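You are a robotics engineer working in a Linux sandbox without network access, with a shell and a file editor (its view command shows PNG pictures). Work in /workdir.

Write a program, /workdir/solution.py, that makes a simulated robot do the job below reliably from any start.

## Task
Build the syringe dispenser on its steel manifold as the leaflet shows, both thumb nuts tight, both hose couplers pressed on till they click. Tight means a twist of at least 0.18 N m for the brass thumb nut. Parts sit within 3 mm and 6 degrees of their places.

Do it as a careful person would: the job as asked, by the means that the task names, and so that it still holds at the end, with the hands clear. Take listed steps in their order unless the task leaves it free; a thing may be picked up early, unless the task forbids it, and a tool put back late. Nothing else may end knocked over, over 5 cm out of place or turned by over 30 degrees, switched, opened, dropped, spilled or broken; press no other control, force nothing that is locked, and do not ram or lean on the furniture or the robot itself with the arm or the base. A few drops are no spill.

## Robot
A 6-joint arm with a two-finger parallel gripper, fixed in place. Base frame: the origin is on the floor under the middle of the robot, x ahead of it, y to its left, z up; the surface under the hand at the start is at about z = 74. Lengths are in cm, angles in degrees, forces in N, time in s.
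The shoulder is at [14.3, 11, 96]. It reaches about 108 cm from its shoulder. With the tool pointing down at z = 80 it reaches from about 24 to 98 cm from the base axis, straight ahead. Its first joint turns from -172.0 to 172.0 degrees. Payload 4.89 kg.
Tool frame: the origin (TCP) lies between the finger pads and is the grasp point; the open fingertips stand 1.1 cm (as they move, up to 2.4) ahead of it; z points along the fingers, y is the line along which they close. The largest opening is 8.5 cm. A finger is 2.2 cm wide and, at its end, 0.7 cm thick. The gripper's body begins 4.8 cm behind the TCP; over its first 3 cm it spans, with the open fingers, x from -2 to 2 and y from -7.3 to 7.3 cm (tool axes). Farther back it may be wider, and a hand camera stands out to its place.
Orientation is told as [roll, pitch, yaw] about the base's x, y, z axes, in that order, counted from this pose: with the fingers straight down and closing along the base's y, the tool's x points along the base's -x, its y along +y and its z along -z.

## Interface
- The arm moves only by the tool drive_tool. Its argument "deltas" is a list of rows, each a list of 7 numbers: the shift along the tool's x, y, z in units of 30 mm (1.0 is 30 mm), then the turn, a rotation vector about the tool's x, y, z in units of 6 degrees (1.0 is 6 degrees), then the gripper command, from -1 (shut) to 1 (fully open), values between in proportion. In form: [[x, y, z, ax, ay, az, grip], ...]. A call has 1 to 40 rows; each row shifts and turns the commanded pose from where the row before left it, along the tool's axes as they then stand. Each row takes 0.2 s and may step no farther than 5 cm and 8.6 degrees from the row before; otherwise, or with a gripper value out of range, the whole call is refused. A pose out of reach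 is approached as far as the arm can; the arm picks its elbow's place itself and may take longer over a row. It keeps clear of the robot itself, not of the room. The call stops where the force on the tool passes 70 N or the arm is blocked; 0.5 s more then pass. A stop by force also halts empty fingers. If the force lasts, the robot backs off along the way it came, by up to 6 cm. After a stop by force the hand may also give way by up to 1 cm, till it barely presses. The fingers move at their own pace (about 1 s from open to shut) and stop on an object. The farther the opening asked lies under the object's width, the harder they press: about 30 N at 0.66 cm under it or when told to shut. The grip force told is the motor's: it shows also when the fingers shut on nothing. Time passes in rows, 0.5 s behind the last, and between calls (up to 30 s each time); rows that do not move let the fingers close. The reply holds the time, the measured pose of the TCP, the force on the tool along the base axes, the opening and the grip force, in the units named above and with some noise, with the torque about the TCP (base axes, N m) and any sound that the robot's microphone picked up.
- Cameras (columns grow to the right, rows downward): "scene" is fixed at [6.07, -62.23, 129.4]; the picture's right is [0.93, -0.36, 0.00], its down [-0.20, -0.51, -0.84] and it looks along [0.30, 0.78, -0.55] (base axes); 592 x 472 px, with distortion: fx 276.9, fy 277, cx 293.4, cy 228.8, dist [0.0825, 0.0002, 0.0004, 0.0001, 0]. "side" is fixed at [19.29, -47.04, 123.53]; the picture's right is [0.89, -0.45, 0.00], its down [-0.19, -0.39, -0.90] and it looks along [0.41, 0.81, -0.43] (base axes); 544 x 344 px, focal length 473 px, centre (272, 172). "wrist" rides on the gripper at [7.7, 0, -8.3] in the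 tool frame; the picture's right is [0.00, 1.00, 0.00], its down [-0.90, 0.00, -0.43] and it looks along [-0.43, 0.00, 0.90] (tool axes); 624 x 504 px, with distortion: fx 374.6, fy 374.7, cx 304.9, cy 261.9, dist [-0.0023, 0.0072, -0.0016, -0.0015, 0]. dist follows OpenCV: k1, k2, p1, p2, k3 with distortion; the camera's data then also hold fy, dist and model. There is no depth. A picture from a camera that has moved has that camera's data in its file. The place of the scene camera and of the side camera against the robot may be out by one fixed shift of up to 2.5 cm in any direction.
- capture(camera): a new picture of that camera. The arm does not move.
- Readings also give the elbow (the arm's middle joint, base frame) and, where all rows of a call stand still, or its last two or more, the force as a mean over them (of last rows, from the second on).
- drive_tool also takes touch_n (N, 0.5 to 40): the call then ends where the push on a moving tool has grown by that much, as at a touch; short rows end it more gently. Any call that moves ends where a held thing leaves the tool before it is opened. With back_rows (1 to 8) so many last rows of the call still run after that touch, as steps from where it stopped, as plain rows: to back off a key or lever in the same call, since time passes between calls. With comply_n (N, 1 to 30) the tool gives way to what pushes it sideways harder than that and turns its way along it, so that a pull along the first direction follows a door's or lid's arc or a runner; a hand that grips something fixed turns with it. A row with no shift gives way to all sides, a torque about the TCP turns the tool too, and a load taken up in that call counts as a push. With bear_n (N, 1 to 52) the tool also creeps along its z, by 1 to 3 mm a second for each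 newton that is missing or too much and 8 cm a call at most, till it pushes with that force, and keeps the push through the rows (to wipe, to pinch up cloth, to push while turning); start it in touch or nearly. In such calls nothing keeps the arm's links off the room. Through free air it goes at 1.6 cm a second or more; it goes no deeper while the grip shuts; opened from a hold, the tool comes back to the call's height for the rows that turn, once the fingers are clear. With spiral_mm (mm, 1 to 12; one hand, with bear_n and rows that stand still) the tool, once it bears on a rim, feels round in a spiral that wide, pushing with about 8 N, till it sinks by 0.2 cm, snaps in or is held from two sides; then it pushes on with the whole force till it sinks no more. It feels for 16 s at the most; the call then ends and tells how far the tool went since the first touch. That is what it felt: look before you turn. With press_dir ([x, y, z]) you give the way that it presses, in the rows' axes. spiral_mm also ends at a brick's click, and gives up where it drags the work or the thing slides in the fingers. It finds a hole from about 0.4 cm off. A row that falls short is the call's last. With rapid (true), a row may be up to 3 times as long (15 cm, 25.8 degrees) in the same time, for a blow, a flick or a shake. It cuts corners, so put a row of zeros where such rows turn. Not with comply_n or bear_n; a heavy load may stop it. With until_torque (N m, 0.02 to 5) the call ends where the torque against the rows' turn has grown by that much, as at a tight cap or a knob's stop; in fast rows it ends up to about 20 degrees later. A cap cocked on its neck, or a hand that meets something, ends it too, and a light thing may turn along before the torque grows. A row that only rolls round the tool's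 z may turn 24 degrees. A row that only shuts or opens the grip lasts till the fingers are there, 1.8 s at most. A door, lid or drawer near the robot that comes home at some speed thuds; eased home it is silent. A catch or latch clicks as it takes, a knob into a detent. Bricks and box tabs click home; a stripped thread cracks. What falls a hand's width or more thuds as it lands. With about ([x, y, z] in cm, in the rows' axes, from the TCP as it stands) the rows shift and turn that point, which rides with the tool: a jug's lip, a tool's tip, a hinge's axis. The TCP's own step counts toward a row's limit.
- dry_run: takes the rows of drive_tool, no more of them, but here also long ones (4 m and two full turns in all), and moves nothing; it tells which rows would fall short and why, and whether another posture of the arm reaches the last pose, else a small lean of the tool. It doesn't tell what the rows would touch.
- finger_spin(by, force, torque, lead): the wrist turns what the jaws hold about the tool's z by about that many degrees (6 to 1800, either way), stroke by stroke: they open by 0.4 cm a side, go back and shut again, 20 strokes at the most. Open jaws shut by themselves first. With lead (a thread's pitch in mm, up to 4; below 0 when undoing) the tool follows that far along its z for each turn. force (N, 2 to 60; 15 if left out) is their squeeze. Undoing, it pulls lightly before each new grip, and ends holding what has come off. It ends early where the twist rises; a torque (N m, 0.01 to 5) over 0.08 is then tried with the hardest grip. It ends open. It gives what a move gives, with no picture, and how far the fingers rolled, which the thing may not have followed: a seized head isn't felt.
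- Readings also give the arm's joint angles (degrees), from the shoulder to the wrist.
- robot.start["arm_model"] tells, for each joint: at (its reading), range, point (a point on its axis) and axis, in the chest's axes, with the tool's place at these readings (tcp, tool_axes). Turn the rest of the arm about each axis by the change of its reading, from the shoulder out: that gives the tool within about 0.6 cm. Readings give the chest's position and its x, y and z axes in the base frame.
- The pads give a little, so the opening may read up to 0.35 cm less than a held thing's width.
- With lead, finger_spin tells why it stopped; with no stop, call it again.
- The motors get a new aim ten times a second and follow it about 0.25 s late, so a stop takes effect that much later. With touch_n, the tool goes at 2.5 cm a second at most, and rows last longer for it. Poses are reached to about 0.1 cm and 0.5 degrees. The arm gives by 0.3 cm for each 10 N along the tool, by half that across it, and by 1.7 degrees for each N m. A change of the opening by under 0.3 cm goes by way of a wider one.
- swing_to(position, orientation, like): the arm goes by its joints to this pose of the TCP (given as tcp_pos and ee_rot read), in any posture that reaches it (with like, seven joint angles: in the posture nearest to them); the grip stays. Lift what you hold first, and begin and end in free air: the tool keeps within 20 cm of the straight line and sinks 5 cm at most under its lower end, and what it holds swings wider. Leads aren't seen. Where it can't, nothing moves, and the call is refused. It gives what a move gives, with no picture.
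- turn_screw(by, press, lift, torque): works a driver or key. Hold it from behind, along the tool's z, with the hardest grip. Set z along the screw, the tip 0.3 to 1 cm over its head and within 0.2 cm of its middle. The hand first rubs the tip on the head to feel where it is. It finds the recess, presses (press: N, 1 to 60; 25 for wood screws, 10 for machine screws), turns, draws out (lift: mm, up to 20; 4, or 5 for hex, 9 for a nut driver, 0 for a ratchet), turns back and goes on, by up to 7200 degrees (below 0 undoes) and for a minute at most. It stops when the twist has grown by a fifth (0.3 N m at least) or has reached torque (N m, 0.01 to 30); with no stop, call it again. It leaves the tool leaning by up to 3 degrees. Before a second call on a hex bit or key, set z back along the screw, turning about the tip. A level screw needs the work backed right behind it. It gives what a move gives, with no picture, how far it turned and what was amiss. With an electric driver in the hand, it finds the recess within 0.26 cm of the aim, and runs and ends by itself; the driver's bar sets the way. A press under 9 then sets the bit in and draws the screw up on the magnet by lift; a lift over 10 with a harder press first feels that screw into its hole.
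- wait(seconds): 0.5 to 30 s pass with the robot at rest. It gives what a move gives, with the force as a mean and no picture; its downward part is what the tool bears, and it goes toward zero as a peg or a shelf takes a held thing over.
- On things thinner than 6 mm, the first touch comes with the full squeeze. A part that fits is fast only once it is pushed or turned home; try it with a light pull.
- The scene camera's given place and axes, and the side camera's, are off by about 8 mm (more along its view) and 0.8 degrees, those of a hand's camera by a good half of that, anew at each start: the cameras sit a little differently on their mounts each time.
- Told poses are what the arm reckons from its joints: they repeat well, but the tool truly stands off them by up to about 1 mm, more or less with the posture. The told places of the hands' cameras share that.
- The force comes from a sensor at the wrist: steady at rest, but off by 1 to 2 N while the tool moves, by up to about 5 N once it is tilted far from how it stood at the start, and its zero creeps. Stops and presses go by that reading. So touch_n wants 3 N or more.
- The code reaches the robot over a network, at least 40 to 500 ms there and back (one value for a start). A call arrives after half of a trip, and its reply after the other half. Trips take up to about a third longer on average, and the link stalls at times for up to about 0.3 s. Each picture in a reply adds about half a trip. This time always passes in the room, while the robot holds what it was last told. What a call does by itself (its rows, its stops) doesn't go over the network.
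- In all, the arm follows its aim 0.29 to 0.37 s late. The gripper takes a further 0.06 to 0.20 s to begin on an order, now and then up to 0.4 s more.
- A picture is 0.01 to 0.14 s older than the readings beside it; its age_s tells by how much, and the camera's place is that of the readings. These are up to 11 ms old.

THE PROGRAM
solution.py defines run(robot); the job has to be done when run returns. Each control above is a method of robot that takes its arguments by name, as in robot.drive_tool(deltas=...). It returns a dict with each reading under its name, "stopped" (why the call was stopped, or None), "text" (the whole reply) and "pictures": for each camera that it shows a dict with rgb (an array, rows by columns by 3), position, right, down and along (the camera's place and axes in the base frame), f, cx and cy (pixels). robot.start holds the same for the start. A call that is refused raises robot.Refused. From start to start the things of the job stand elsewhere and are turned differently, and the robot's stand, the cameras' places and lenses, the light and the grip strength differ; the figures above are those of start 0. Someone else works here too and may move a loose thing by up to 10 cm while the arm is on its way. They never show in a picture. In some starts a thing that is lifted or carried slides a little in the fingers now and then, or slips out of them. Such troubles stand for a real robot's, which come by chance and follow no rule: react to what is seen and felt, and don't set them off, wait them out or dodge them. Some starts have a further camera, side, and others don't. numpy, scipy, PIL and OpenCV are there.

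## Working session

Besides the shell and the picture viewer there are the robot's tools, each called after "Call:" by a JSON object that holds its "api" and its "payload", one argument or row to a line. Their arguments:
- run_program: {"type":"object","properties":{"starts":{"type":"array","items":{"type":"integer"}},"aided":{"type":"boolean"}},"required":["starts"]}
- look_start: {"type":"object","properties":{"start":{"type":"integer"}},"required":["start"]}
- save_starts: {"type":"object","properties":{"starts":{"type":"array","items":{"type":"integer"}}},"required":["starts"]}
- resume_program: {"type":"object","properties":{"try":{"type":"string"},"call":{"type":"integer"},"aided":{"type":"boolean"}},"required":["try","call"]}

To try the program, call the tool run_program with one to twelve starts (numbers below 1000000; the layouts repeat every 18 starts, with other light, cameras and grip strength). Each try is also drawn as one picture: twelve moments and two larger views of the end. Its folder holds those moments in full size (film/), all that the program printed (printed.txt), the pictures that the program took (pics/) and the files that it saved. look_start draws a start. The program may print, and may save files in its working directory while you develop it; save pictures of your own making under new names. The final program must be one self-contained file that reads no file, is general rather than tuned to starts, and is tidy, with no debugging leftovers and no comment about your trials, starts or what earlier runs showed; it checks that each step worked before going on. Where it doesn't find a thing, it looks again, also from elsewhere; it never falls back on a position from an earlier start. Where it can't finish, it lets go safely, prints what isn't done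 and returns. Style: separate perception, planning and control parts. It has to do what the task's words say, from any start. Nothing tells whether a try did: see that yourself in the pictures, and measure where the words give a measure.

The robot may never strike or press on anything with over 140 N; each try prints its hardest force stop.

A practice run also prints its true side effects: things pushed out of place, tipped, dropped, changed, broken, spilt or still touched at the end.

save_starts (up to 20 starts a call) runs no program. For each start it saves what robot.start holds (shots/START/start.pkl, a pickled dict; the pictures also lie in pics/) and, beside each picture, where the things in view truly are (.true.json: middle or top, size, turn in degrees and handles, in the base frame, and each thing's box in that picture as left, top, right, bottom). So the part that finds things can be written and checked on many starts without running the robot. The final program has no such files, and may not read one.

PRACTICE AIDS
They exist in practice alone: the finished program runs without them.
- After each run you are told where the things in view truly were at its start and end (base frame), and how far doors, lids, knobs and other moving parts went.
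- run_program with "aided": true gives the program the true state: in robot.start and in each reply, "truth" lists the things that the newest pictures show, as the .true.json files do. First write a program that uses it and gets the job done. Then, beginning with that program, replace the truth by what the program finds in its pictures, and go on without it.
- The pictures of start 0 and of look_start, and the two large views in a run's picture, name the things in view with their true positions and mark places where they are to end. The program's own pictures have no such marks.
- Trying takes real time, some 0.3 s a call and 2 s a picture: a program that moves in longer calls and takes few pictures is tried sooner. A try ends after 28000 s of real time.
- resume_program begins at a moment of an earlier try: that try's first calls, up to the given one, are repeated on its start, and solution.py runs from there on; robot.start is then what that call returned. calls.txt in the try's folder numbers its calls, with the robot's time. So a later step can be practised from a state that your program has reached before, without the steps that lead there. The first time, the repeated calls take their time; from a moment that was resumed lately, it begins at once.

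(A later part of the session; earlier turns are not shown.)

```bash
cd /workdir; cat dev/src/20_perception.py dev/src/25_survey.py
```

```text
# ======================================================================================
# Perception
# ======================================================================================

def ramp(value, start, end):
    """0 at start, 1 at end, and level beyond them."""
    return np.clip((value - start) / (end - start), 0, 1)


def sample(image, pixels, how=cv2.INTER_LINEAR):
    """The values of an image at an array of (column, row) places; zero outside it."""
    flat = pixels.reshape(-1, 2).astype(np.float32)
    padded = np.resize(flat, (-(-len(flat) // 256), 256, 2)) if len(flat) else np.zeros((1, 1, 2), np.float32)
    values = cv2.remap(image, padded, None, how).reshape(padded[..., 0].size, -1)[:len(flat)]
    return values.reshape(pixels.shape[:-1] + image.shape[2:])


def band(value, low, high, soft):
    return ramp(value, low - soft, low + soft) * ramp(value, high + soft, high - soft)


def tint_of(rgb):
    """Red and blue against green, which light and shade leave unchanged."""
    logs = np.log(rgb + 4)
    return logs[..., ::2] - logs[..., 1:2]


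def table_tint(views):
    """The tint of the table: the yellowest one that fills a good share of the pictures."""
    tints = np.vstack([tint_of(view.rgb[::3, ::3])[view.tones[::3, ::3, 0] > 70] for view in views])
    counts = np.histogram2d(*tints.T, bins=160, range=[(-0.8, 0.8)] * 2)[0]
    share = cv2.boxFilter(counts / len(tints), -1, (5, 5), normalize=False)
    peaks = np.argwhere((share == cv2.dilate(share, np.ones((7, 7)))) & (share >= min(0.1, share.max())))
    peak = peaks[np.argmax(peaks[:, 0] - peaks[:, 1])] / 100 - 0.795
    return np.median(tints[(abs(tints - peak) < 0.04).all(1)], axis=0)


def colour_maps(rgb, tint):
    """For each colour name, how well each pixel fits it (0 to 255), judged against the table."""
    u, v = cv2.split(tint_of(rgb) - tint.astype(np.float32))
    depth, hue = np.hypot(u, v), np.degrees(np.arctan2(v, u))
    level = np.log(rgb.mean(2) + 4)
    level -= np.median(level[depth < 0.04]) if (depth < 0.04).mean() > 0.02 else 5.0
    cool = 5.0 * v - 2.1 * u
    neutral = band(cool, 0.5, 2.0, 0.12) * ramp(abs(0.92 * u + 0.38 * v), 0.12, 0.07)
    maps = {"bare": ramp(depth, 0.1, 0.06) * ramp(level, -1.0, -0.7),
            "black": ramp(level, -0.65, -0.95) * ramp(depth, 0.45, 0.3),
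            "steel": neutral * ramp(level, -0.9, -0.7),
            "grey": neutral * ramp(cool, 0.75, 1.0) * band(level, -1.1, 0.0, 0.12),
            "white": neutral * ramp(level - 0.8 * (cool - 0.8), -0.35, -0.1),
            "paper": band(cool, 0.35, 1.5, 0.1) * ramp(level, -0.15, 0.05),
            "blue": ramp(cool, 2.2, 3.4),
            "red": ramp(depth, 0.3, 0.6) * band(hue, -18, 25, 6),
            "orange": ramp(depth, 0.6, 0.8) * band(hue, -55, -22, 5),
            "amber": band(depth, 0.13, 0.8, 0.05) * band(hue, -63, -5, 5) * ramp(level, 0.1, -0.1),
            "brass": ramp(depth, 0.15, 0.3) * band(hue, -115, -66, 4)}
    maps["amber"] *= 1 - cv2.dilate(np.maximum(maps["orange"], maps["red"]), np.ones((5, 5)))
    return {name: (255 * fit).astype(np.uint8) for name, fit in maps.items()}


class Camera:
    """The wrist camera: its pose in the tool frame, as told and as measured, and its colour cast."""

    def __init__(self, picture, tool):
        self.told = tool.inverse() @ self.told_pose(picture)
        self.pose = self.told
        self.table_tint = None

    @staticmethod
    def told_pose(picture):
        axes = np.array([picture["right"], picture["down"], picture["along"]]).T
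        return Pose(picture["position"], Rotation.from_matrix(axes).as_matrix())

    @property
    def pivot(self):
        return self.pose.p


class View:
    """One picture, freed of distortion, with the tool's pose and what rode with the tool."""

    def __init__(self, picture, camera, gap, held=None):
        self.camera = camera
        self.tool = camera.told_pose(picture) @ camera.told.inverse()
        self.hand = hand(gap)
        self.riders = [self.hand] + ([held] if held else [])
        self.K = np.array([[picture["f"], 0, picture["cx"]], [0, picture.get("fy", picture["f"]), picture["cy"]], [0, 0, 1]])
        self.size = picture["rgb"].shape[1::-1]
        maps = cv2.initUndistortRectifyMap(self.K, np.array(picture.get("dist", np.zeros(5))), None, self.K, self.size, cv2.CV_32FC1)
        rgb = cv2.remap(picture["rgb"].astype(np.float32), *maps, cv2.INTER_CUBIC, borderMode=cv2.BORDER_REPLICATE)
        self.rgb = cv2.GaussianBlur(rgb.clip(0, 255), (0, 0), 0.6)
        red, green, blue = cv2.split(self.rgb)
        self.tones = np.dstack([(red + green + blue) / 3, 1.2 * (red - green), 1.2 * (blue - (red + green) / 2)])
        dx, dy = (cv2.Sobel(self.tones, -1, *order, scale=0.125) for order in ((1, 0), (0, 1)))
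        self.slopes = cv2.GaussianBlur(np.dstack([(dx * dx).sum(2), (dx * dy).sum(2), (dy * dy).sum(2)]), (0, 0), 0.8)

    def colours(self):
        return colour_maps(self.rgb, self.camera.table_tint)

    @property
    def eye(self):
        return self.tool @ self.camera.pose

    def project(self, points):
        local = self.eye.local(points) @ self.K.T
        return local[..., :2] / local[..., 2:].clip(0.5)

    def inside(self, pixels, margin=5):
        return ((pixels > margin) & (pixels < np.array(self.size) - margin - 1)).all(-1)

    def hidden(self, points, things):
        """Which of these points lie behind one of the things."""
        eye = self.eye.p
        rays = unit(points - eye)
        hidden = np.zeros(len(points), bool)
        for thing in things:
            pose = thing.placed(self.tool)
            if np.linalg.norm(np.cross(rays, pose.apply(thing.kind.middle) - eye), axis=1).min() < thing.kind.radius:
                for solid in thing.kind.solids:
                    hidden |= solid.hides(pose.local(points), pose.local(eye))
        return hidden

    def covered(self, things, margin):
        """The pixels that these things cover."""
        mask = np.zeros(self.size[::-1], np.uint8)
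        for thing in things:
            for solid in thing.kind.solids:
                corners = self.project(thing.placed(self.tool).apply(solid.hull()))
                cv2.fillConvexPoly(mask, cv2.convexHull(corners.clip(-2e4, 2e4).round().astype(np.int32)), 1)
        return cv2.dilate(mask, np.ones((2 * margin + 1,) * 2)) > 0


class Outline:
    """The edges of a thing that a view should show, and where it does show edges."""

    def __init__(self, view, thing, others):
        self.view, self.thing = view, thing
        pose = thing.placed(view.tool)
        edges = thing.kind.edges(pose.local(view.eye.p))
        points = pose.apply(edges[:, :3])
        pixels = view.project(points)
        along = view.project(points + 0.01 * edges[:, 3:] @ pose.R.T) - pixels
        blockers = dict.fromkeys([thing, *view.riders, *others])
        seen = view.inside(pixels) & ~view.hidden(points, blockers)
        seen &= np.linalg.norm(along, axis=1) * np.linalg.norm(points - view.eye.p, axis=1) > 0.002 * view.K[0, 0]
        self.points, self.pixels, self.along = edges[seen, :3], pixels[seen], unit(along[seen])
        self.normals = self.along[:, ::-1] * (-1, 1)

    def match(self, reach):
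        """Looks across each edge, up to reach pixels, for the nearest clear step in tone."""
        steps = np.arange(-reach - 1.5, reach + 1.51, 0.5)
        across = self.pixels[:, None] + steps[:, None] * self.normals[:, None]
        profile = sum(sample(self.view.tones, across + k * self.along[:, None], cv2.INTER_CUBIC) for k in (-1, 0, 1)) / 3
        slope = np.linalg.norm(profile[:, 2:] - profile[:, :-2], axis=2)
        before, here, after, steps = slope[:, :-2], slope[:, 1:-1], slope[:, 2:], steps[2:-2]
        appeal = ((here >= before) & (here > after)) * np.sqrt(here) * np.exp(-0.5 * (steps / reach) ** 2)
        best = np.arange(len(appeal)), appeal.argmax(1)
        bend = np.minimum(before[best] - 2 * here[best] + after[best], -1e-6)
        self.offsets = steps[best[1]] + np.clip(0.25 * (before[best] - after[best]) / bend, -0.5, 0.5)
        self.weights = ramp(here[best], 2.0, 12.0) * (appeal[best] > 0)
        return self

    def misfit(self):
        pixels = self.view.project(self.thing.placed(self.view.tool).apply(self.points))
        return ((pixels - self.pixels) * self.normals).sum(1) - self.offsets


def adjust(sightings, leeway, others=(), reaches=(4, 2.5, 1.5, 1.5)):
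    """Moves things (or the camera) until their edges lie on those of the pictures.

    sightings: pairs of a view and a thing in it
    leeway:    for each body that may move, how far its six pose values are likely to be off
    Returns the share of the edges that were found where they should be.
    """
    starts = [(body, body.pose, body.pivot) for body in leeway]
    sigma = np.concatenate(list(leeway.values())).astype(float)
    free = np.flatnonzero(sigma)

    def put(values):
        twists = np.zeros(len(sigma))
        twists[free] = values * sigma[free]
        for (body, pose, pivot), twist in zip(starts, twists.reshape(-1, 6)):
            body.pose = pose.twisted(twist, pivot)

    def misfit(values):
        put(values)
        return np.concatenate([outline.misfit() for outline in outlines])

    values = np.zeros(len(free))
    for reach in reaches:
        outlines = [Outline(view, thing, others).match(reach) for view, thing in sightings]
        weights = np.concatenate([outline.weights for outline in outlines])
        errors = misfit(values)
        slopes = np.array([misfit(values + 1e-3 * step) - errors for step in np.eye(len(free))]).T / 1e-3
        step = np.zeros(len(free))
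        for scale in (reach, reach / 2, reach / 3, reach / 3):
            weighted = slopes.T * weights / (1 + ((errors + slopes @ step) / scale) ** 2)
            step = -np.linalg.solve(weighted @ slopes + np.eye(len(free)), weighted @ errors + values)
        values = values + step
        errors = misfit(values)
    return (ramp(weights, 0, 0.3) * (abs(errors) < 1.0)).sum() / max(len(errors), 20)


def rate(thing, views, twists, others=()):
    """How well the views bear out the thing's edges and its colours, for each twist of its pose."""
    turns, pivot = turn(twists[:, 3:]), thing.pivot

    def pixels(view, points):
        moved = np.einsum("nij,mj->nmi", turns, thing.pose.apply(points) - pivot) + pivot + twists[:, None, :3]
        return view.project(view.tool.apply(moved) if thing.riding else moved)

    edges, count = np.zeros(len(twists)), 0
    for view in views:
        outline = Outline(view, thing, others)
        nx, ny = outline.normals[::2].T
        slope = (sample(view.slopes, pixels(view, outline.points[::2])) * np.c_[nx * nx, 2 * nx * ny, ny * ny]).sum(2)
        edges += np.sqrt(slope.clip(0) / (slope.clip(0) + 100)).sum(1)
        count += len(nx)
    colours = np.zeros(len(twists))
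    for colour, weight, points in thing.kind.probes:
        total, seen = 0, 0.01
        for view in views:
            placed = thing.placed(view.tool).apply(points)
            blockers = [other for other in (*view.riders, *others) if other is not thing]
            free = view.inside(view.project(placed)) & ~view.hidden(placed, blockers)
            total += sample(view.colours[colour], pixels(view, points[free])).sum(1) / 255
            seen += free.sum()
        colours += weight * total / seen
    return edges / max(count, 10), colours


def settle(thing, views, span, others=()):
    """Moves a thing to the best of a lattice of poses, within span of its six pose values."""
    nearest = min(np.linalg.norm(thing.placed(view.tool).apply(thing.kind.middle) - view.eye.p) for view in views)
    step = 2.5 * nearest / views[0].K[0, 0] * np.repeat([1.0, 57.3 / thing.kind.radius], 3)
    span = np.array(span, float)
    while span.any():
        counts = np.ceil(span / step)
        coarse = np.prod(2 * counts + 1) > 3000
        if coarse:
            counts = np.minimum(counts, (3000 ** (1 / np.count_nonzero(span)) - 1) // 2)
        twists = lattice(*(np.linspace(-s, s, int(2 * n + 1)) for s, n in zip(span, counts)))
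        merit = sum(rate(thing, views, twists, others)) - 0.02 * np.linalg.norm(twists / (span + 1e-9), axis=1)
        thing.pose = thing.pose.twisted(twists[merit.argmax()], thing.pivot)
        span = coarse * np.minimum(1.5 * span / np.maximum(counts, 1), 0.6 * span)


def locate(thing, views, span, others=()):
    """Fits a thing to the views, searching within span; returns the share of its edges found."""
    settle(thing, views, span, others)
    return adjust([(view, thing) for view in views], {thing: np.array(span) / 2}, others)


def calibrate_on_fingers(camera, views):
    """A first measure of where the camera sits, from where it sees the finger pads."""
    pads = views[0].hand
    settle(pads, views, (2.0, 1.5, 2.6, 0, 0, 0))
    camera.pose, pads.pose = camera.pose.shifted(-pads.pose.p), Pose()
    return adjust([(view, view.hand) for view in views], {camera: (0.3, 0.3, 0.3, 0.3, 0.3, 0.3)}, reaches=(5, 3, 2, 1.5))


def calibrate_on_manifold(camera, views, manifold):
    """The camera's pose on the hand, from the pads and from the manifold seen from several sides."""
    settle(manifold, views, (0.8, 0.8, 0, 0, 0, 3))
    sightings = [(view, thing) for view in views for thing in (manifold, view.hand)]
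    leeway = {camera: (0.3, 0.3, 0.3, 1, 1, 1), manifold: (0.5, 0.5, 0.05, 0, 0, 2)}
    return adjust(sightings, leeway, reaches=(8, 6, 4, 3, 2, 1.5, 1.5))
def standing(height=0.0, headings=(0,)):
    """Upright poses over the origin."""
    return [Pose((0, 0, height), turn(Z * heading)) for heading in headings]


def lying(kind):
    """Poses of a round part on its side, with its middle over the origin."""
    turns = [turn(Z * heading) @ turn(Y * 90) for heading in range(0, 360, 10)]
    return [Pose(Z * kind.size[0] / 2 - R @ kind.middle, R) for R in turns]


class Evidence:
    """The colours of several views, averaged on level planes over the table.

    Only on the plane that a thing is really in do all views agree on its colour.
    """
    CELL = 0.3

    def __init__(self, views, low, high, level, screens=()):
        self.low, self.level = np.array(low, float), level
        self.shape = tuple(((np.array(high) - self.low) / self.CELL).astype(int))
        self.views, self.layers = views, {}
        self.free = [(~view.covered([*view.riders, *screens], 3)).astype(np.uint8) for view in views]

    def layer(self, colour, height):
        """Indexed by x, then y. The colour 'seen' counts the views that show each cell."""
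        key = colour, round(2 * height) / 2
        if key not in self.layers:
            total = np.zeros(self.shape, np.float32)
            for view, free in zip(self.views, self.free):
                eye, corner = view.eye, (*self.low, self.level + key[1])
                plane = view.K @ np.c_[self.CELL * eye.R[1], self.CELL * eye.R[0], eye.local(corner)]
                image = free if colour == "seen" else view.colours[colour] * free
                total += cv2.warpPerspective(image, plane, self.shape[::-1], flags=cv2.INTER_LINEAR | cv2.WARP_INVERSE_MAP)
            self.layers[key] = total if colour == "seen" else total / 255 / (self.layer("seen", height) + 0.2)
        return self.layers[key]

    def score(self, kind, attitude):
        """How well the kind's probes fit with it in that attitude over each cell."""
        total = np.zeros(self.shape, np.float32)
        for colour, weight, points in kind.probes:
            for point in attitude.apply(points):
                shift = np.round(point[:2] / self.CELL).astype(int)
                here = tuple(slice(max(0, -s), max(0, n - max(0, s))) for s, n in zip(shift, self.shape))
                there = tuple(slice(max(0, s), max(0, n - max(0, -s))) for s, n in zip(shift, self.shape))
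                total[here] += weight / len(points) * self.layer(colour, max(0.0, point[2]))[there]
        return total

    def candidates(self, kind, attitudes, count, least=0.3, taken=()):
        """The places and attitudes that fit best, apart from the ground of the things in 'taken'."""
        best, which = np.full(self.shape, -9, np.float32), np.zeros(self.shape, int)
        for index, attitude in enumerate(attitudes):
            score = self.score(kind, attitude)
            which[score > best] = index
            best = np.maximum(best, score)
        for thing in taken:
            cells = (thing.pose.apply(thing.kind.hull)[:, 1::-1] - self.low[::-1]) / self.CELL
            cv2.fillConvexPoly(best, cv2.convexHull(cells.round().astype(np.int32)), -9)
        found = []
        while len(found) < count and best.max() > least:
            cell = np.unravel_index(best.argmax(), self.shape)
            found.append(Thing(kind, attitudes[which[cell]].shifted((*(self.low + self.CELL * np.array(cell)), self.level))))
            cv2.circle(best, (int(cell[1]), int(cell[0])), int(0.8 * kind.size[:2].min() / self.CELL) + 2, -9, -1)
        return found

    def table_outline(self):
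        """The corners of the bare table top."""
        bare = cv2.morphologyEx((self.layer("bare", 0) > 0.6).astype(np.uint8), cv2.MORPH_OPEN, np.ones((7, 7)))
        patch = max(cv2.findContours(bare, cv2.RETR_EXTERNAL, cv2.CHAIN_APPROX_SIMPLE)[0], key=cv2.contourArea)
        return (self.low + self.CELL * cv2.convexHull(patch)[:, 0, ::-1]).astype(np.float32)


def best_views(thing, views, others, count=7):
    """The views that show the most of a thing, and show it largest."""
    def worth(view):
        points = 0.8 * thing.pose.apply(thing.kind.hull) + 0.2 * thing.middle
        points = points[::1 + len(points) // 24]
        seen = view.inside(view.project(points)) & ~view.hidden(points, [*view.riders, *others])
        return seen.mean() ** 2 / np.linalg.norm(view.eye.p - thing.middle)
    return sorted(views, key=worth, reverse=True)[:count]


def merit(thing, views, others=()):
    """How well the views bear out a thing where it is taken to be: about 1.5 at best."""
    return float(sum(rate(thing, views, np.zeros((1, 6)), others))[0])


def is_upright(thing):
    return thing.axis[2] > 0.9


def locate_resting(thing, views, shift, others):
    """Fits a thing that rests on something level, or lies propped up, within shift of its place."""
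    if not thing.kind.round:
        return locate(thing, views, (shift, shift, 0, 0, 0, 4 * shift), others)
    if is_upright(thing):
        shift = min(shift, 0.2) if thing.kind is PLUNGER else shift
        return locate(thing, views, (shift, shift, 0, 0, 0, 0), others)
    settle(thing, views, (shift, shift, 0, 0, 0, 12 * shift), others)
    leeway = (0.3, 0.3, 0.3, 6, 6, 3) if len(views) > 1 else (0.3, 0.3, 0.02, 0.5, 0.5, 3)
    return adjust([(view, thing) for view in views], {thing: leeway}, others, (5, 4, 3, 2, 1.5))


class Scene:
    """What is known to be on the table."""
    LOOSE = {PLATE: 1, BAR: 1, SLEEVE: 2, BARREL: 4, NUT: 2, COUPLERS["blue"]: 1, COUPLERS["red"]: 1, RING: 4, PLUNGER: 4}

    def __init__(self):
        self.table = None
        self.level = TABLE
        self.fixtures = {}
        self.loose = []
        self.built = []

    @property
    def manifold(self):
        return self.fixtures.get(MANIFOLD)

    def things(self, but=()):
        return [thing for thing in (*self.fixtures.values(), *self.loose, *self.built) if thing not in but]

    def inland(self, point):
        """How far a point lies inside the table's edge."""
        return cv2.pointPolygonTest(self.table, (float(point[0]), float(point[1])), True)

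    def support(self, point):
        """The height of the table, or of the fixture's flat top, at a point."""
        heights = [self.level]
        for kind, fixture in self.fixtures.items():
            block = kind.solids[0]
            if kind is not LEAFLET and (abs(fixture.pose.local(point)[:2]) < block.high[:2]).all():
                heights.append(self.level + block.high[2])
        return max(heights)

    def move_manifold(self, pose):
        """Takes a new pose for the manifold, with all that is built on it."""
        change = pose @ self.manifold.pose.inverse()
        for thing in (self.manifold, *self.built):
            thing.pose = change @ thing.pose

    def rank(self, candidates, views, shift, but=()):
        """Fits each candidate to its best views; returns those on the table, best first, with their merits."""
        ranked, others = [], self.things(but)
        for thing in candidates:
            if self.inland(thing.middle) > -1.0:
                shown = best_views(thing, views, others)
                locate_resting(thing, shown, shift, others)
                ranked.append((merit(thing, shown, others), thing))
        return sorted(ranked, key=lambda pair: -pair[0])

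    def clashes(self, thing, but=()):
        """Whether a thing would take the room of one that is known."""
        core = thing.pose.apply(thing.kind.core)
        return any(other.distance(core).min() < 0.15 for other in self.things(but))

    def find_fixture(self, kind, attitudes, evidence):
        old = self.fixtures.get(kind)
        taken = [fixture for fixture in self.fixtures.values() if fixture is not old]
        guesses = evidence.candidates(kind, attitudes, 3, 0.1, taken) + ([Thing(kind, old.pose)] if old else [])
        for worth, thing in self.rank(guesses, evidence.views, 1.0, [old]):
            if worth > kind.convincing and not self.clashes(thing, [old, *self.built]):
                if old and kind is MANIFOLD:
                    self.move_manifold(thing.pose)
                else:
                    self.fixtures[kind] = thing
                return True
        return False

    def get_bearings(self, views, low, high):
        """Finds the table, the leaflet and the manifold."""
        evidence = Evidence(views, low, high, self.level)
        self.table = evidence.table_outline()
        leans = [Pose(0.3 * Z, turn(Z * heading) @ turn(-X * LEAFLET_LEAN)) for heading in range(-180, 1, 2)]
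        self.find_fixture(LEAFLET, leans, evidence)
        evidence = Evidence(views, low, high, self.level, self.screens())
        return self.find_fixture(MANIFOLD, standing(0, range(0, 360, 4)), evidence)

    def screens(self):
        return [self.fixtures[LEAFLET]] if LEAFLET in self.fixtures else []

    def survey(self, views):
        """Finds the fixtures anew, and all the parts that are not built in."""
        self.loose = []
        low, high = self.table.min(0) - 3, self.table.max(0) + 3
        self.get_bearings(views, low, high)
        evidence = Evidence(views, low, high, self.level, self.screens())
        for kind in (BOARD, REST, RACK):
            self.find_fixture(kind, standing(0, range(0, 180, 4)), evidence)
        for kind, total in self.LOOSE.items():
            wanted = total - sum(thing.kind is kind for thing in self.built)
            for guesses in (self.usual_guesses, self.fallen_guesses):
                if self.count(kind) < wanted:
                    self.admit(self.rank(guesses(kind, evidence), views, 0.5), wanted)

    def count(self, kind):
        return sum(thing.kind is kind for thing in self.loose)

    def supported(self, kind, evidence, heights):
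        """Upright candidates at those heights, where something is there to stand on."""
        return [thing for height in heights
                for thing in evidence.candidates(kind, standing(height), self.LOOSE[kind] + 3)
                if abs(self.support(thing.pose.p) - self.level - height) < 0.1]

    def usual_guesses(self, kind, evidence):
        if kind is PLUNGER:
            holes = [self.fixtures[RACK].pose.apply((x, 0, 0.5)) for x in RACK_HOLES] if RACK in self.fixtures else []
            return [Thing(kind, Pose(hole)) for hole in holes]
        if not kind.round:
            return evidence.candidates(kind, standing(1.6, range(0, 180, 4)), 1)
        guesses = self.supported(kind, evidence, (0.0, 1.2))
        if kind is SLEEVE and BOARD in self.fixtures:
            guesses += [Thing(kind, Pose(peg)) for peg in self.fixtures[BOARD].pose.apply(PEGS)]
        if kind is BARREL:
            guesses += evidence.candidates(kind, standing(1.0), 5) + evidence.candidates(kind, lying(kind), 5)
        return guesses

    def fallen_guesses(self, kind, evidence):
        if not kind.round:
            return evidence.candidates(kind, standing(0.0, range(0, 180, 4)), 2)
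        return evidence.candidates(kind, lying(kind), self.LOOSE[kind] + 3) + self.supported(kind, evidence, (DECK,))

    def admit(self, ranked, wanted):
        """Takes the convincing ones into the scene. A barrel that stands 1 cm high stands on a ring."""
        for worth, thing in ranked:
            racked = thing.kind is PLUNGER and is_upright(thing)
            if self.count(thing.kind) >= wanted or worth < (0.55 if racked else thing.kind.convincing):
                continue
            if not racked and self.clashes(thing):
                continue
            self.loose.append(thing)
            floor = self.support(thing.pose.p)
            if thing.kind is BARREL and is_upright(thing) and thing.pose.p[2] - floor > 0.5:
                self.loose.append(Thing(RING, Pose((*thing.pose.p[:2], floor))))

    def has_strangers(self, view, point, radius):
        """Whether the view shows something on the table near the point that the scene doesn't know of."""
        ground = [p for p in circle(radius, self.level, 16, *point[:2]) if self.inland(p) > 1.5]
        if len(ground) < 3:
            return False
        area = np.zeros(view.size[::-1], np.uint8)
        cv2.fillConvexPoly(area, cv2.convexHull(view.project(np.array(ground)).round().astype(np.int32)), 1)
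        scale = view.K[0, 0] / np.linalg.norm(view.eye.p - point)
        odd = area * (view.colours["bare"] < 60) * ~view.covered([*view.riders, *self.things()], int(0.6 * scale))
        return bool(cv2.erode(odd, np.ones((int(0.55 * scale),) * 2), borderValue=0).any())

    def refit_manifold(self, view, shift):
        """Brings the manifold's pose up to date from one view; returns the share of its edges found."""
        probe = Thing(MANIFOLD, self.manifold.pose)
        settle(probe, [view], (shift, shift, 0, 0, 0, 3 * shift), self.built)
        share = adjust([(view, probe)], {probe: (0.2, 0.2, 0.04, 0, 0, 0.5)}, self.things([self.manifold]))
        if share > 0.45:
            self.move_manifold(probe.pose)
        return share


def track_in_hand(held, view):
    """Updates the pose of the held part in the hand; returns its merit.

    One view can hardly tell a shift towards the camera, so the part is taken to be where it
    was, unless a wider search shows clearly that it has slid.
    """
    def fitted(span, leeway):
        twin = Thing(held.kind, held.pose, riding=True)
        view.riders[1:] = [twin]
        settle(twin, [view], span)
        share = adjust([(view, twin)], {twin: leeway})
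        return share + merit(twin, [view]), twin.pose

    swing = 0 if held.kind.round else 0.3
    still = fitted(np.zeros(6), (0.06, 0.05, 0.04, 0.2, 0.6, swing))
    slid = fitted((0.4, 0, 1.2, 0, 16, 0), (0.15, 0.05, 0.3, 0.3, 4, swing))
    worth, held.pose = slid if slid[0] > still[0] + 0.1 else still
    view.riders[1:] = [held]
    return merit(held, [view])
```

```bash
cd /workdir; cat dev/src/30_planning.py
```

```text
# ======================================================================================
# Planning
# ======================================================================================

TRAVEL = 14.5      # height over the table at which the lowest point of hand and load travels
LOOK = 9.0         # least height of the fingertips over the table before a part has been looked at
PLAY = 0.7         # how much wider than a part the fingers open where room is short

# The width of each part between the fingers, and the height of the fingertips over its foot.
GRIPS = {RING: (1.9, 0.25), BARREL: (1.8, 3.2), SLEEVE: (1.6, 3.8), PLUNGER: (1.6, 4.2), NUT: (2.6, 0.45),
         PLATE: (3.2, -0.4), BAR: (2.2, -0.2), **{kind: (1.6, 0.45) for kind in COUPLERS.values()}}


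@dataclass(eq=False)
class Seat:
    """Where a part belongs: its foot in the manifold's frame, and how far it slides on to get there."""
    kind: Kind
    place: tuple
    depth: float


def leaflet_steps():
    """The seats of all parts, step by step."""
    return [("couplers", [Seat(COUPLERS[colour], (x, y, DECK), 1.0) for colour, (x, y) in PORTS.items()]),
            ("seal rings", [Seat(RING, (x, ROW, DECK), 2.0) for x in SPIGOTS]),
            ("barrels", [Seat(BARREL, (x, ROW, 3.6), 1.0) for x in SPIGOTS]),
            ("spacer sleeves", [Seat(SLEEVE, (x, ROW, DECK), 8.6) for x in STUDS]),
            ("clamp plate", [Seat(PLATE, (0, ROW, 9.2), 2.0)]),
            ("thumb nuts", [Seat(NUT, (x, ROW, 9.8), 1.4) for x in STUDS]),
            ("plungers", [Seat(PLUNGER, (x, ROW, 5.9), 4.0) for x in SPIGOTS]),
            ("drive bar", [Seat(BAR, (0, ROW, 11.3), 1.3)])]


def pointing_down(position, heading=0.0):
    return Pose(position, turn(Z * heading) @ FINGERS_DOWN)


def lean_and_heading(pose):
    """A tool's orientation as a turn about the vertical, followed by a lean (a rotation vector)."""
    lean = turn_onto(-Z, pose.R[:, 2])
    return turn_of(lean), turn_of(lean.T @ pose.R @ FINGERS_DOWN)[2]


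def between(start, end, swing=0.0, step=4.5):
    """Poses from start to end, close enough for one row each; the heading turns by about 'swing'."""
    (lean0, heading0), (lean1, heading1) = lean_and_heading(start), lean_and_heading(end)
    swing += (heading1 - heading0 - swing + 180) % 360 - 180
    count = int(np.ceil(max(np.linalg.norm(end.p - start.p) / step, (abs(swing) + np.linalg.norm(lean1 - lean0)) / 8, 1)))
    return [Pose(start.p + t * (end.p - start.p), turn(lean0 + t * (lean1 - lean0)) @ turn(Z * (heading0 + t * swing)) @ FINGERS_DOWN)
            for t in np.arange(1, count + 1) / count]


def pinch(point, heading, lean, width):
    """The tool's pose, leaning about its closing line, at which the pads come down as far as the point."""
    R = pointing_down(point, heading).R @ turn(Y * lean)
    corner_z = fingertip(width) - 0.37
    p = point - R @ (0.73 * np.clip(-2 * R[2, 0], -1, 1), 0, corner_z)
    p[2] = point[2] + 0.37 - R[2] @ (0.73 * np.sign(-R[2, 0]), 0, corner_z)
    return Pose(p, R)


def heading_of(direction):
    return np.degrees(np.arctan2(direction[1], direction[0]))


def upright_grasps(part, table):
    """Sets of grasps, the most wanted first: from straight above, then leaning more and more to reach farther."""
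    width, bite = GRIPS[part.kind]
    point = np.r_[part.pose.p[:2], max(part.pose.p[2] + bite, table + 0.15)]
    headings = range(0, 360, 10) if part.kind.round else heading_of(part.pose.R[:, 0]) + np.array([0, 180])
    for lean in (0, 10, 20, 30, 40):
        tools = [pinch(point, heading, signed, width) for heading in headings for signed in {-lean, lean}]
        yield [tool for tool in tools if tool.R[:2, 2] @ unit(point[:2]) >= 0.7 * np.sin(np.radians(lean)) - 1e-6]


def lying_grasps(part, table):
    """Sets of grasps: aslant over its top, from which it can be stood up; failing that, any that moves it."""
    width, body = GRIPS[part.kind][0], part.kind.solids[part.kind is PLUNGER]
    heading = heading_of(part.axis)

    def grasps(headings, leans, shares):
        points = [part.pose.apply(Z * (body.z0 + share * (body.z1 - body.z0))) for share in shares]
        return [pinch(np.r_[point[:2], max(point[2] - 0.8, table + 0.12)], heading, lean, width)
                for point in points for heading in headings for lean in leans]

    yield grasps([heading], (55 if body.z1 < 3 else 47,), (0.72, 0.6))
    yield grasps([heading, heading + 180], (0,), (0.5, 0.3, 0.7, 0.15, 0.85))
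    yield grasps([heading, heading + 180], (-30, -15, 15, 30), (0.5, 0.3, 0.7))


def squared(pose, kind):
    """The pose in the tool frame that a part takes as the flat pads close on it."""
    R = turn_onto(pose.R[:, 2], pose.R[:, 2] * (1, 0, 1)) @ pose.R
    if not kind.round:
        R = turn_onto(R[:, 1], Y * np.sign(R[1, 1])) @ R
    middle = pose.apply(kind.middle) * (1, 0, 1)
    return Pose(middle - R @ kind.middle, R)


def spheres_in(box, radius):
    """Spheres (x, y, z, r) that line a box."""
    radius = min(radius, (box.high - box.low).min() / 2)
    centres = lattice(*(np.linspace(a + radius, b - radius, int(np.ceil((b - a) / (2 * radius) - 1e-6)))
                        for a, b in zip(box.low, box.high)))
    centres = centres[box.distance(centres) > -1.01 * radius]
    return np.c_[centres, np.full(len(centres), radius)]


@functools.lru_cache(maxsize=None)
def hand_spheres(gap):
    boxes = [*hand(gap).kind.solids, CAMERA_BODY]
    return np.vstack([spheres_in(box, 0.25 if box.high[2] > -1.0 else 0.5 if box.high[2] > -5.0 else 1.0) for box in boxes])


def body_spheres(gap, held=None):
    """The hand and what it holds as spheres in the tool frame."""
    spheres = hand_spheres(round(gap, 1))
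    if held is None:
        return spheres
    kind = held.kind
    load = spheres_in(Box(*zip(kind.hull.min(0), kind.hull.max(0))), 0.8)
    return np.vstack([spheres, np.c_[held.pose.apply(load[:, :3]), load[:, 3]]])


def hang(tool, gap, held=None):
    """How far the lowest point of the hand and its load lies under the TCP."""
    spheres = body_spheres(gap, held)
    return float(np.max(spheres[:, 3] - spheres[:, :3] @ tool.R[2]))


def clearance(centres, radii, things):
    """For each set of spheres, the least distance from any of the things (3 cm at most)."""
    least = np.full(centres.shape[:-1], 3.0)
    radii = np.broadcast_to(radii, least.shape)
    for thing in things:
        near = np.linalg.norm(centres - thing.middle, axis=-1) < thing.kind.radius + radii + 3.0
        if near.any():
            least[near] = np.minimum(least[near], thing.distance(centres[near]) - radii[near])
    return least.min(-1)


def hand_room(tools, spheres, things):
    return clearance(np.array([tool.apply(spheres[:, :3]) for tool in tools]), spheres[:, 3], things)


class Linkage:
    """The arm's joints, after the model that the robot tells."""

    def __init__(self, start):
        model, chest = start["arm_model"], Pose(start["chest position"], np.array(start["chest axes"]).T)
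        self.moving = np.flatnonzero(np.any(model["axis"], axis=1))
        self.rest, self.limits = (np.array(model[key])[self.moving] for key in ("at", "range"))
        self.points = chest.apply(np.array(model["point"])[self.moving])
        self.axes = unit(np.array(model["axis"])[self.moving] @ chest.R.T)
        self.tool = chest @ Pose(model["tcp"], Rotation.from_matrix(np.array(model["tool_axes"]).T).as_matrix())

    def forward(self, joints):
        """The tool's pose, and a point and the axis of each joint."""
        pose, points, axes = Pose(), [], []
        for point, axis, R in zip(self.points, self.axes, turn(self.axes * (joints - self.rest)[:, None])):
            points.append(pose.apply(point))
            axes.append(pose.R @ axis)
            pose = pose @ Pose(point - R @ point, R)
        return pose @ self.tool, np.array(points), np.array(axes)

    def solve(self, goal):
        """The joint angles for a pose in the arm's usual posture; None if it is out of reach or near a limit."""
        joints = self.rest.copy()
        joints[0] += np.degrees(np.arctan2(*goal.p[1::-1]) - np.arctan2(*self.tool.p[1::-1]))
        joints[5] += joints[0] - self.rest[0] - lean_and_heading(goal)[1] + lean_and_heading(self.tool)[1]
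        for _ in range(14):
            tool, points, axes = self.forward(joints)
            error = np.r_[goal.p - tool.p, turn_of(goal.R @ tool.R.T)]
            if abs(error).max() < 0.05:
                joints[5] = (joints[5] + 180) % 360 - 180
                margin = np.minimum(joints - self.limits[:, 0], self.limits[:, 1] - joints)
                return joints if margin.min() > 8 and margin[2] > 16 and abs(joints[4]) > 20 else None
            slopes = np.vstack([np.radians(np.cross(axes, tool.p - points)).T, axes.T])
            step = np.linalg.solve(slopes.T @ slopes + 1e-4 * np.eye(6), slopes.T @ error)
            joints += step * min(1.0, 20 / abs(step).max())
        return None

    def link_points(self, joints):
        """Points along the forearm and the wrist."""
        tool, points, _ = self.forward(joints)
        chain = [*points[2:5], tool.apply(-24.2 * Z), tool.apply(-17.0 * Z)]
        return np.vstack([np.linspace(a, b, 6) for a, b in zip(chain, chain[1:])])


@dataclass
class Stance:
    """A pose of the hand at a part, the opening it has there, and the room left round it."""
    tool: Pose
    gap: float
    room: float = 0.0


class Planner:
    LINK_RADIUS = 6.0

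    def __init__(self, scene, linkage):
        self.scene, self.linkage = scene, linkage

    def arm_fits(self, tool):
        joints = self.linkage.solve(tool)
        if joints is None:
            return False
        points = self.linkage.link_points(joints)
        return (points[:, 2].min() > self.scene.level + self.LINK_RADIUS + 1.0
                and clearance(points[None], self.LINK_RADIUS, self.scene.things())[0] > 0.5)

    def room(self, tools, gap, ignore, held=None):
        """The least clearance on the way down to each of the poses."""
        spheres, things = body_spheres(gap, held), self.scene.things(ignore)
        return np.min([hand_room([tool.shifted(rise * Z) for tool in tools], spheres, things) for rise in (0, 1.5, 4)], axis=0)

    def choose(self, tools, gaps, ignore, now, held=None):
        """The stance with the most room that the arm can come down into; ties go to the shortest turn."""
        spheres = body_spheres(gaps[0])
        tools = [tool for tool in tools
                 if (tool.apply(spheres[:, :3])[:, 2] - 2 * spheres[:, 3]).min() > self.scene.level - 0.35]
        options = []
        for gap in gaps if tools else ():
            for tool, room in zip(tools, self.room(tools, gap, ignore, held)):
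                worth = min(room, 0.9) + 0.4 * gap - np.linalg.norm(turn_of(tool.R @ now.R.T)) / 900
                options.append((worth, Stance(tool, gap, room)))
        unfit = set()
        for _, stance in sorted(options, key=lambda option: -option[0]):
            up = (self.scene.level + TRAVEL + 4 - stance.tool.p[2]) * Z
            if stance.tool not in unfit and self.arm_fits(stance.tool.shifted(up)) and self.arm_fits(stance.tool):
                return stance
            unfit.add(stance.tool)
        return None

    def grasp(self, part, now, ignore=()):
        width, best = GRIPS[part.kind][0], None
        for tools in (upright_grasps if is_upright(part) else lying_grasps)(part, self.scene.level):
            stance = self.choose(tools, (width + 2 * PLAY, width + PLAY), [part, *ignore], now)
            if stance and (best is None or stance.room > best.room + 0.15):
                best = stance
            if best and best.room > 0.2:
                break
        return best

    def placing(self, held, goal, now):
        """How to stand so that the held part comes to the goal; a round part may have any heading."""
        headings = range(0, 360, 10) if held.kind.round else (0, 180)
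        tools = [goal @ Pose(R=turn(Z * heading)) @ held.pose.inverse() for heading in headings]
        return self.choose(tools, (GRIPS[held.kind][0] + PLAY,), (), now)

    def free_spots(self, near):
        """Places on the table, within easy reach and with room all round, nearest first."""
        spots = near * (1, 1, 0) + lattice(np.arange(-44, 31, 2), np.arange(-50, 51, 2), self.scene.level)
        spots = np.array([spot for spot in spots if self.scene.inland(spot) > 7 and 45 < np.hypot(*spot[:2]) < 84])
        around = np.vstack([circle(4.5, 0.5), circle(6.0, 6.0), circle(1.5, 0.5, 4)])
        room = clearance(spots[:, None] + around, 0.0, self.scene.things())
        return spots[np.argsort(np.linalg.norm(spots - near, axis=1) - 10 * room)][:120:6]

    def putting_down(self, held, now):
        """A stance that stands the held part on a free place, or lays it there ready to be stood up."""
        load = now @ held.pose
        for spot in self.free_spots(now.p):
            if angle_between(held.axis, -Z) < 55 and held.kind is not PLUNGER:
                lift = 0.0 if held.kind.round else 0.6
                goals = [Pose(spot + lift * Z, turn(Z * heading)) for heading in range(0, 360, 15)]
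            else:
                level = turn_onto(load.R[:, 2], load.R[:, 2] * (1, 1, 0)) @ load.R
                turns = [turn(Z * (heading_of(-spot) + side - heading_of(level[:, 2]))) @ level for side in (-55, 55)]
                goals = [Pose(spot + (held.kind.size[0] / 2 + 0.1) * Z - R @ held.kind.middle, R) for R in turns]
            stance = self.choose([goal @ held.pose.inverse() for goal in goals], (GRIPS[held.kind][0] + 2.0,), (), now, held)
            if stance and stance.room > 0.8:
                return stance
        return None

    def route(self, start, joints, goal, gap, held):
        """Poses that lead up, across and down to the goal, as low as is safe; None if there is no way."""
        target = self.linkage.solve(goal)
        if target is None:
            return None
        swing = (target[0] - target[5]) - (joints[0] - joints[5])
        spheres, things = body_spheres(gap, held), self.scene.things()
        drop = max(hang(pose, gap, held) for pose in (start, *between(start, goal, swing)))
        for extra, inward in itertools.product((0, 6, 13), (0, 12, 24)):
            height = self.scene.level + TRAVEL + drop + extra
            up, over = (pose.shifted(max(0.0, height - pose.p[2]) * Z) for pose in (start, goal))
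            across = between(up, over, swing, 3.0 if inward else 4.5)
            bow = np.sin(np.linspace(0, np.pi, len(across) + 1)[1:]) * min(inward, len(across))
            across = [pose.shifted(-depth * unit(pose.p * (1, 1, 0))) for pose, depth in zip(across, bow)]
            room = hand_room([up, *across], spheres, things)
            if room.min() > min(1.5, room[0] - 0.2, room[-1] - 0.2) and all(map(self.arm_fits, across[:0:-2])):
                legs = (between(start, up, step=3.5) if up.p[2] > start.p[2] + 0.05 else [], across,
                        between(over, goal, step=3.0) if over.p[2] > goal.p[2] + 0.05 else [])
                return [pose for leg in legs if leg for pose in (*leg, leg[-1])][:-1]
        return None
```

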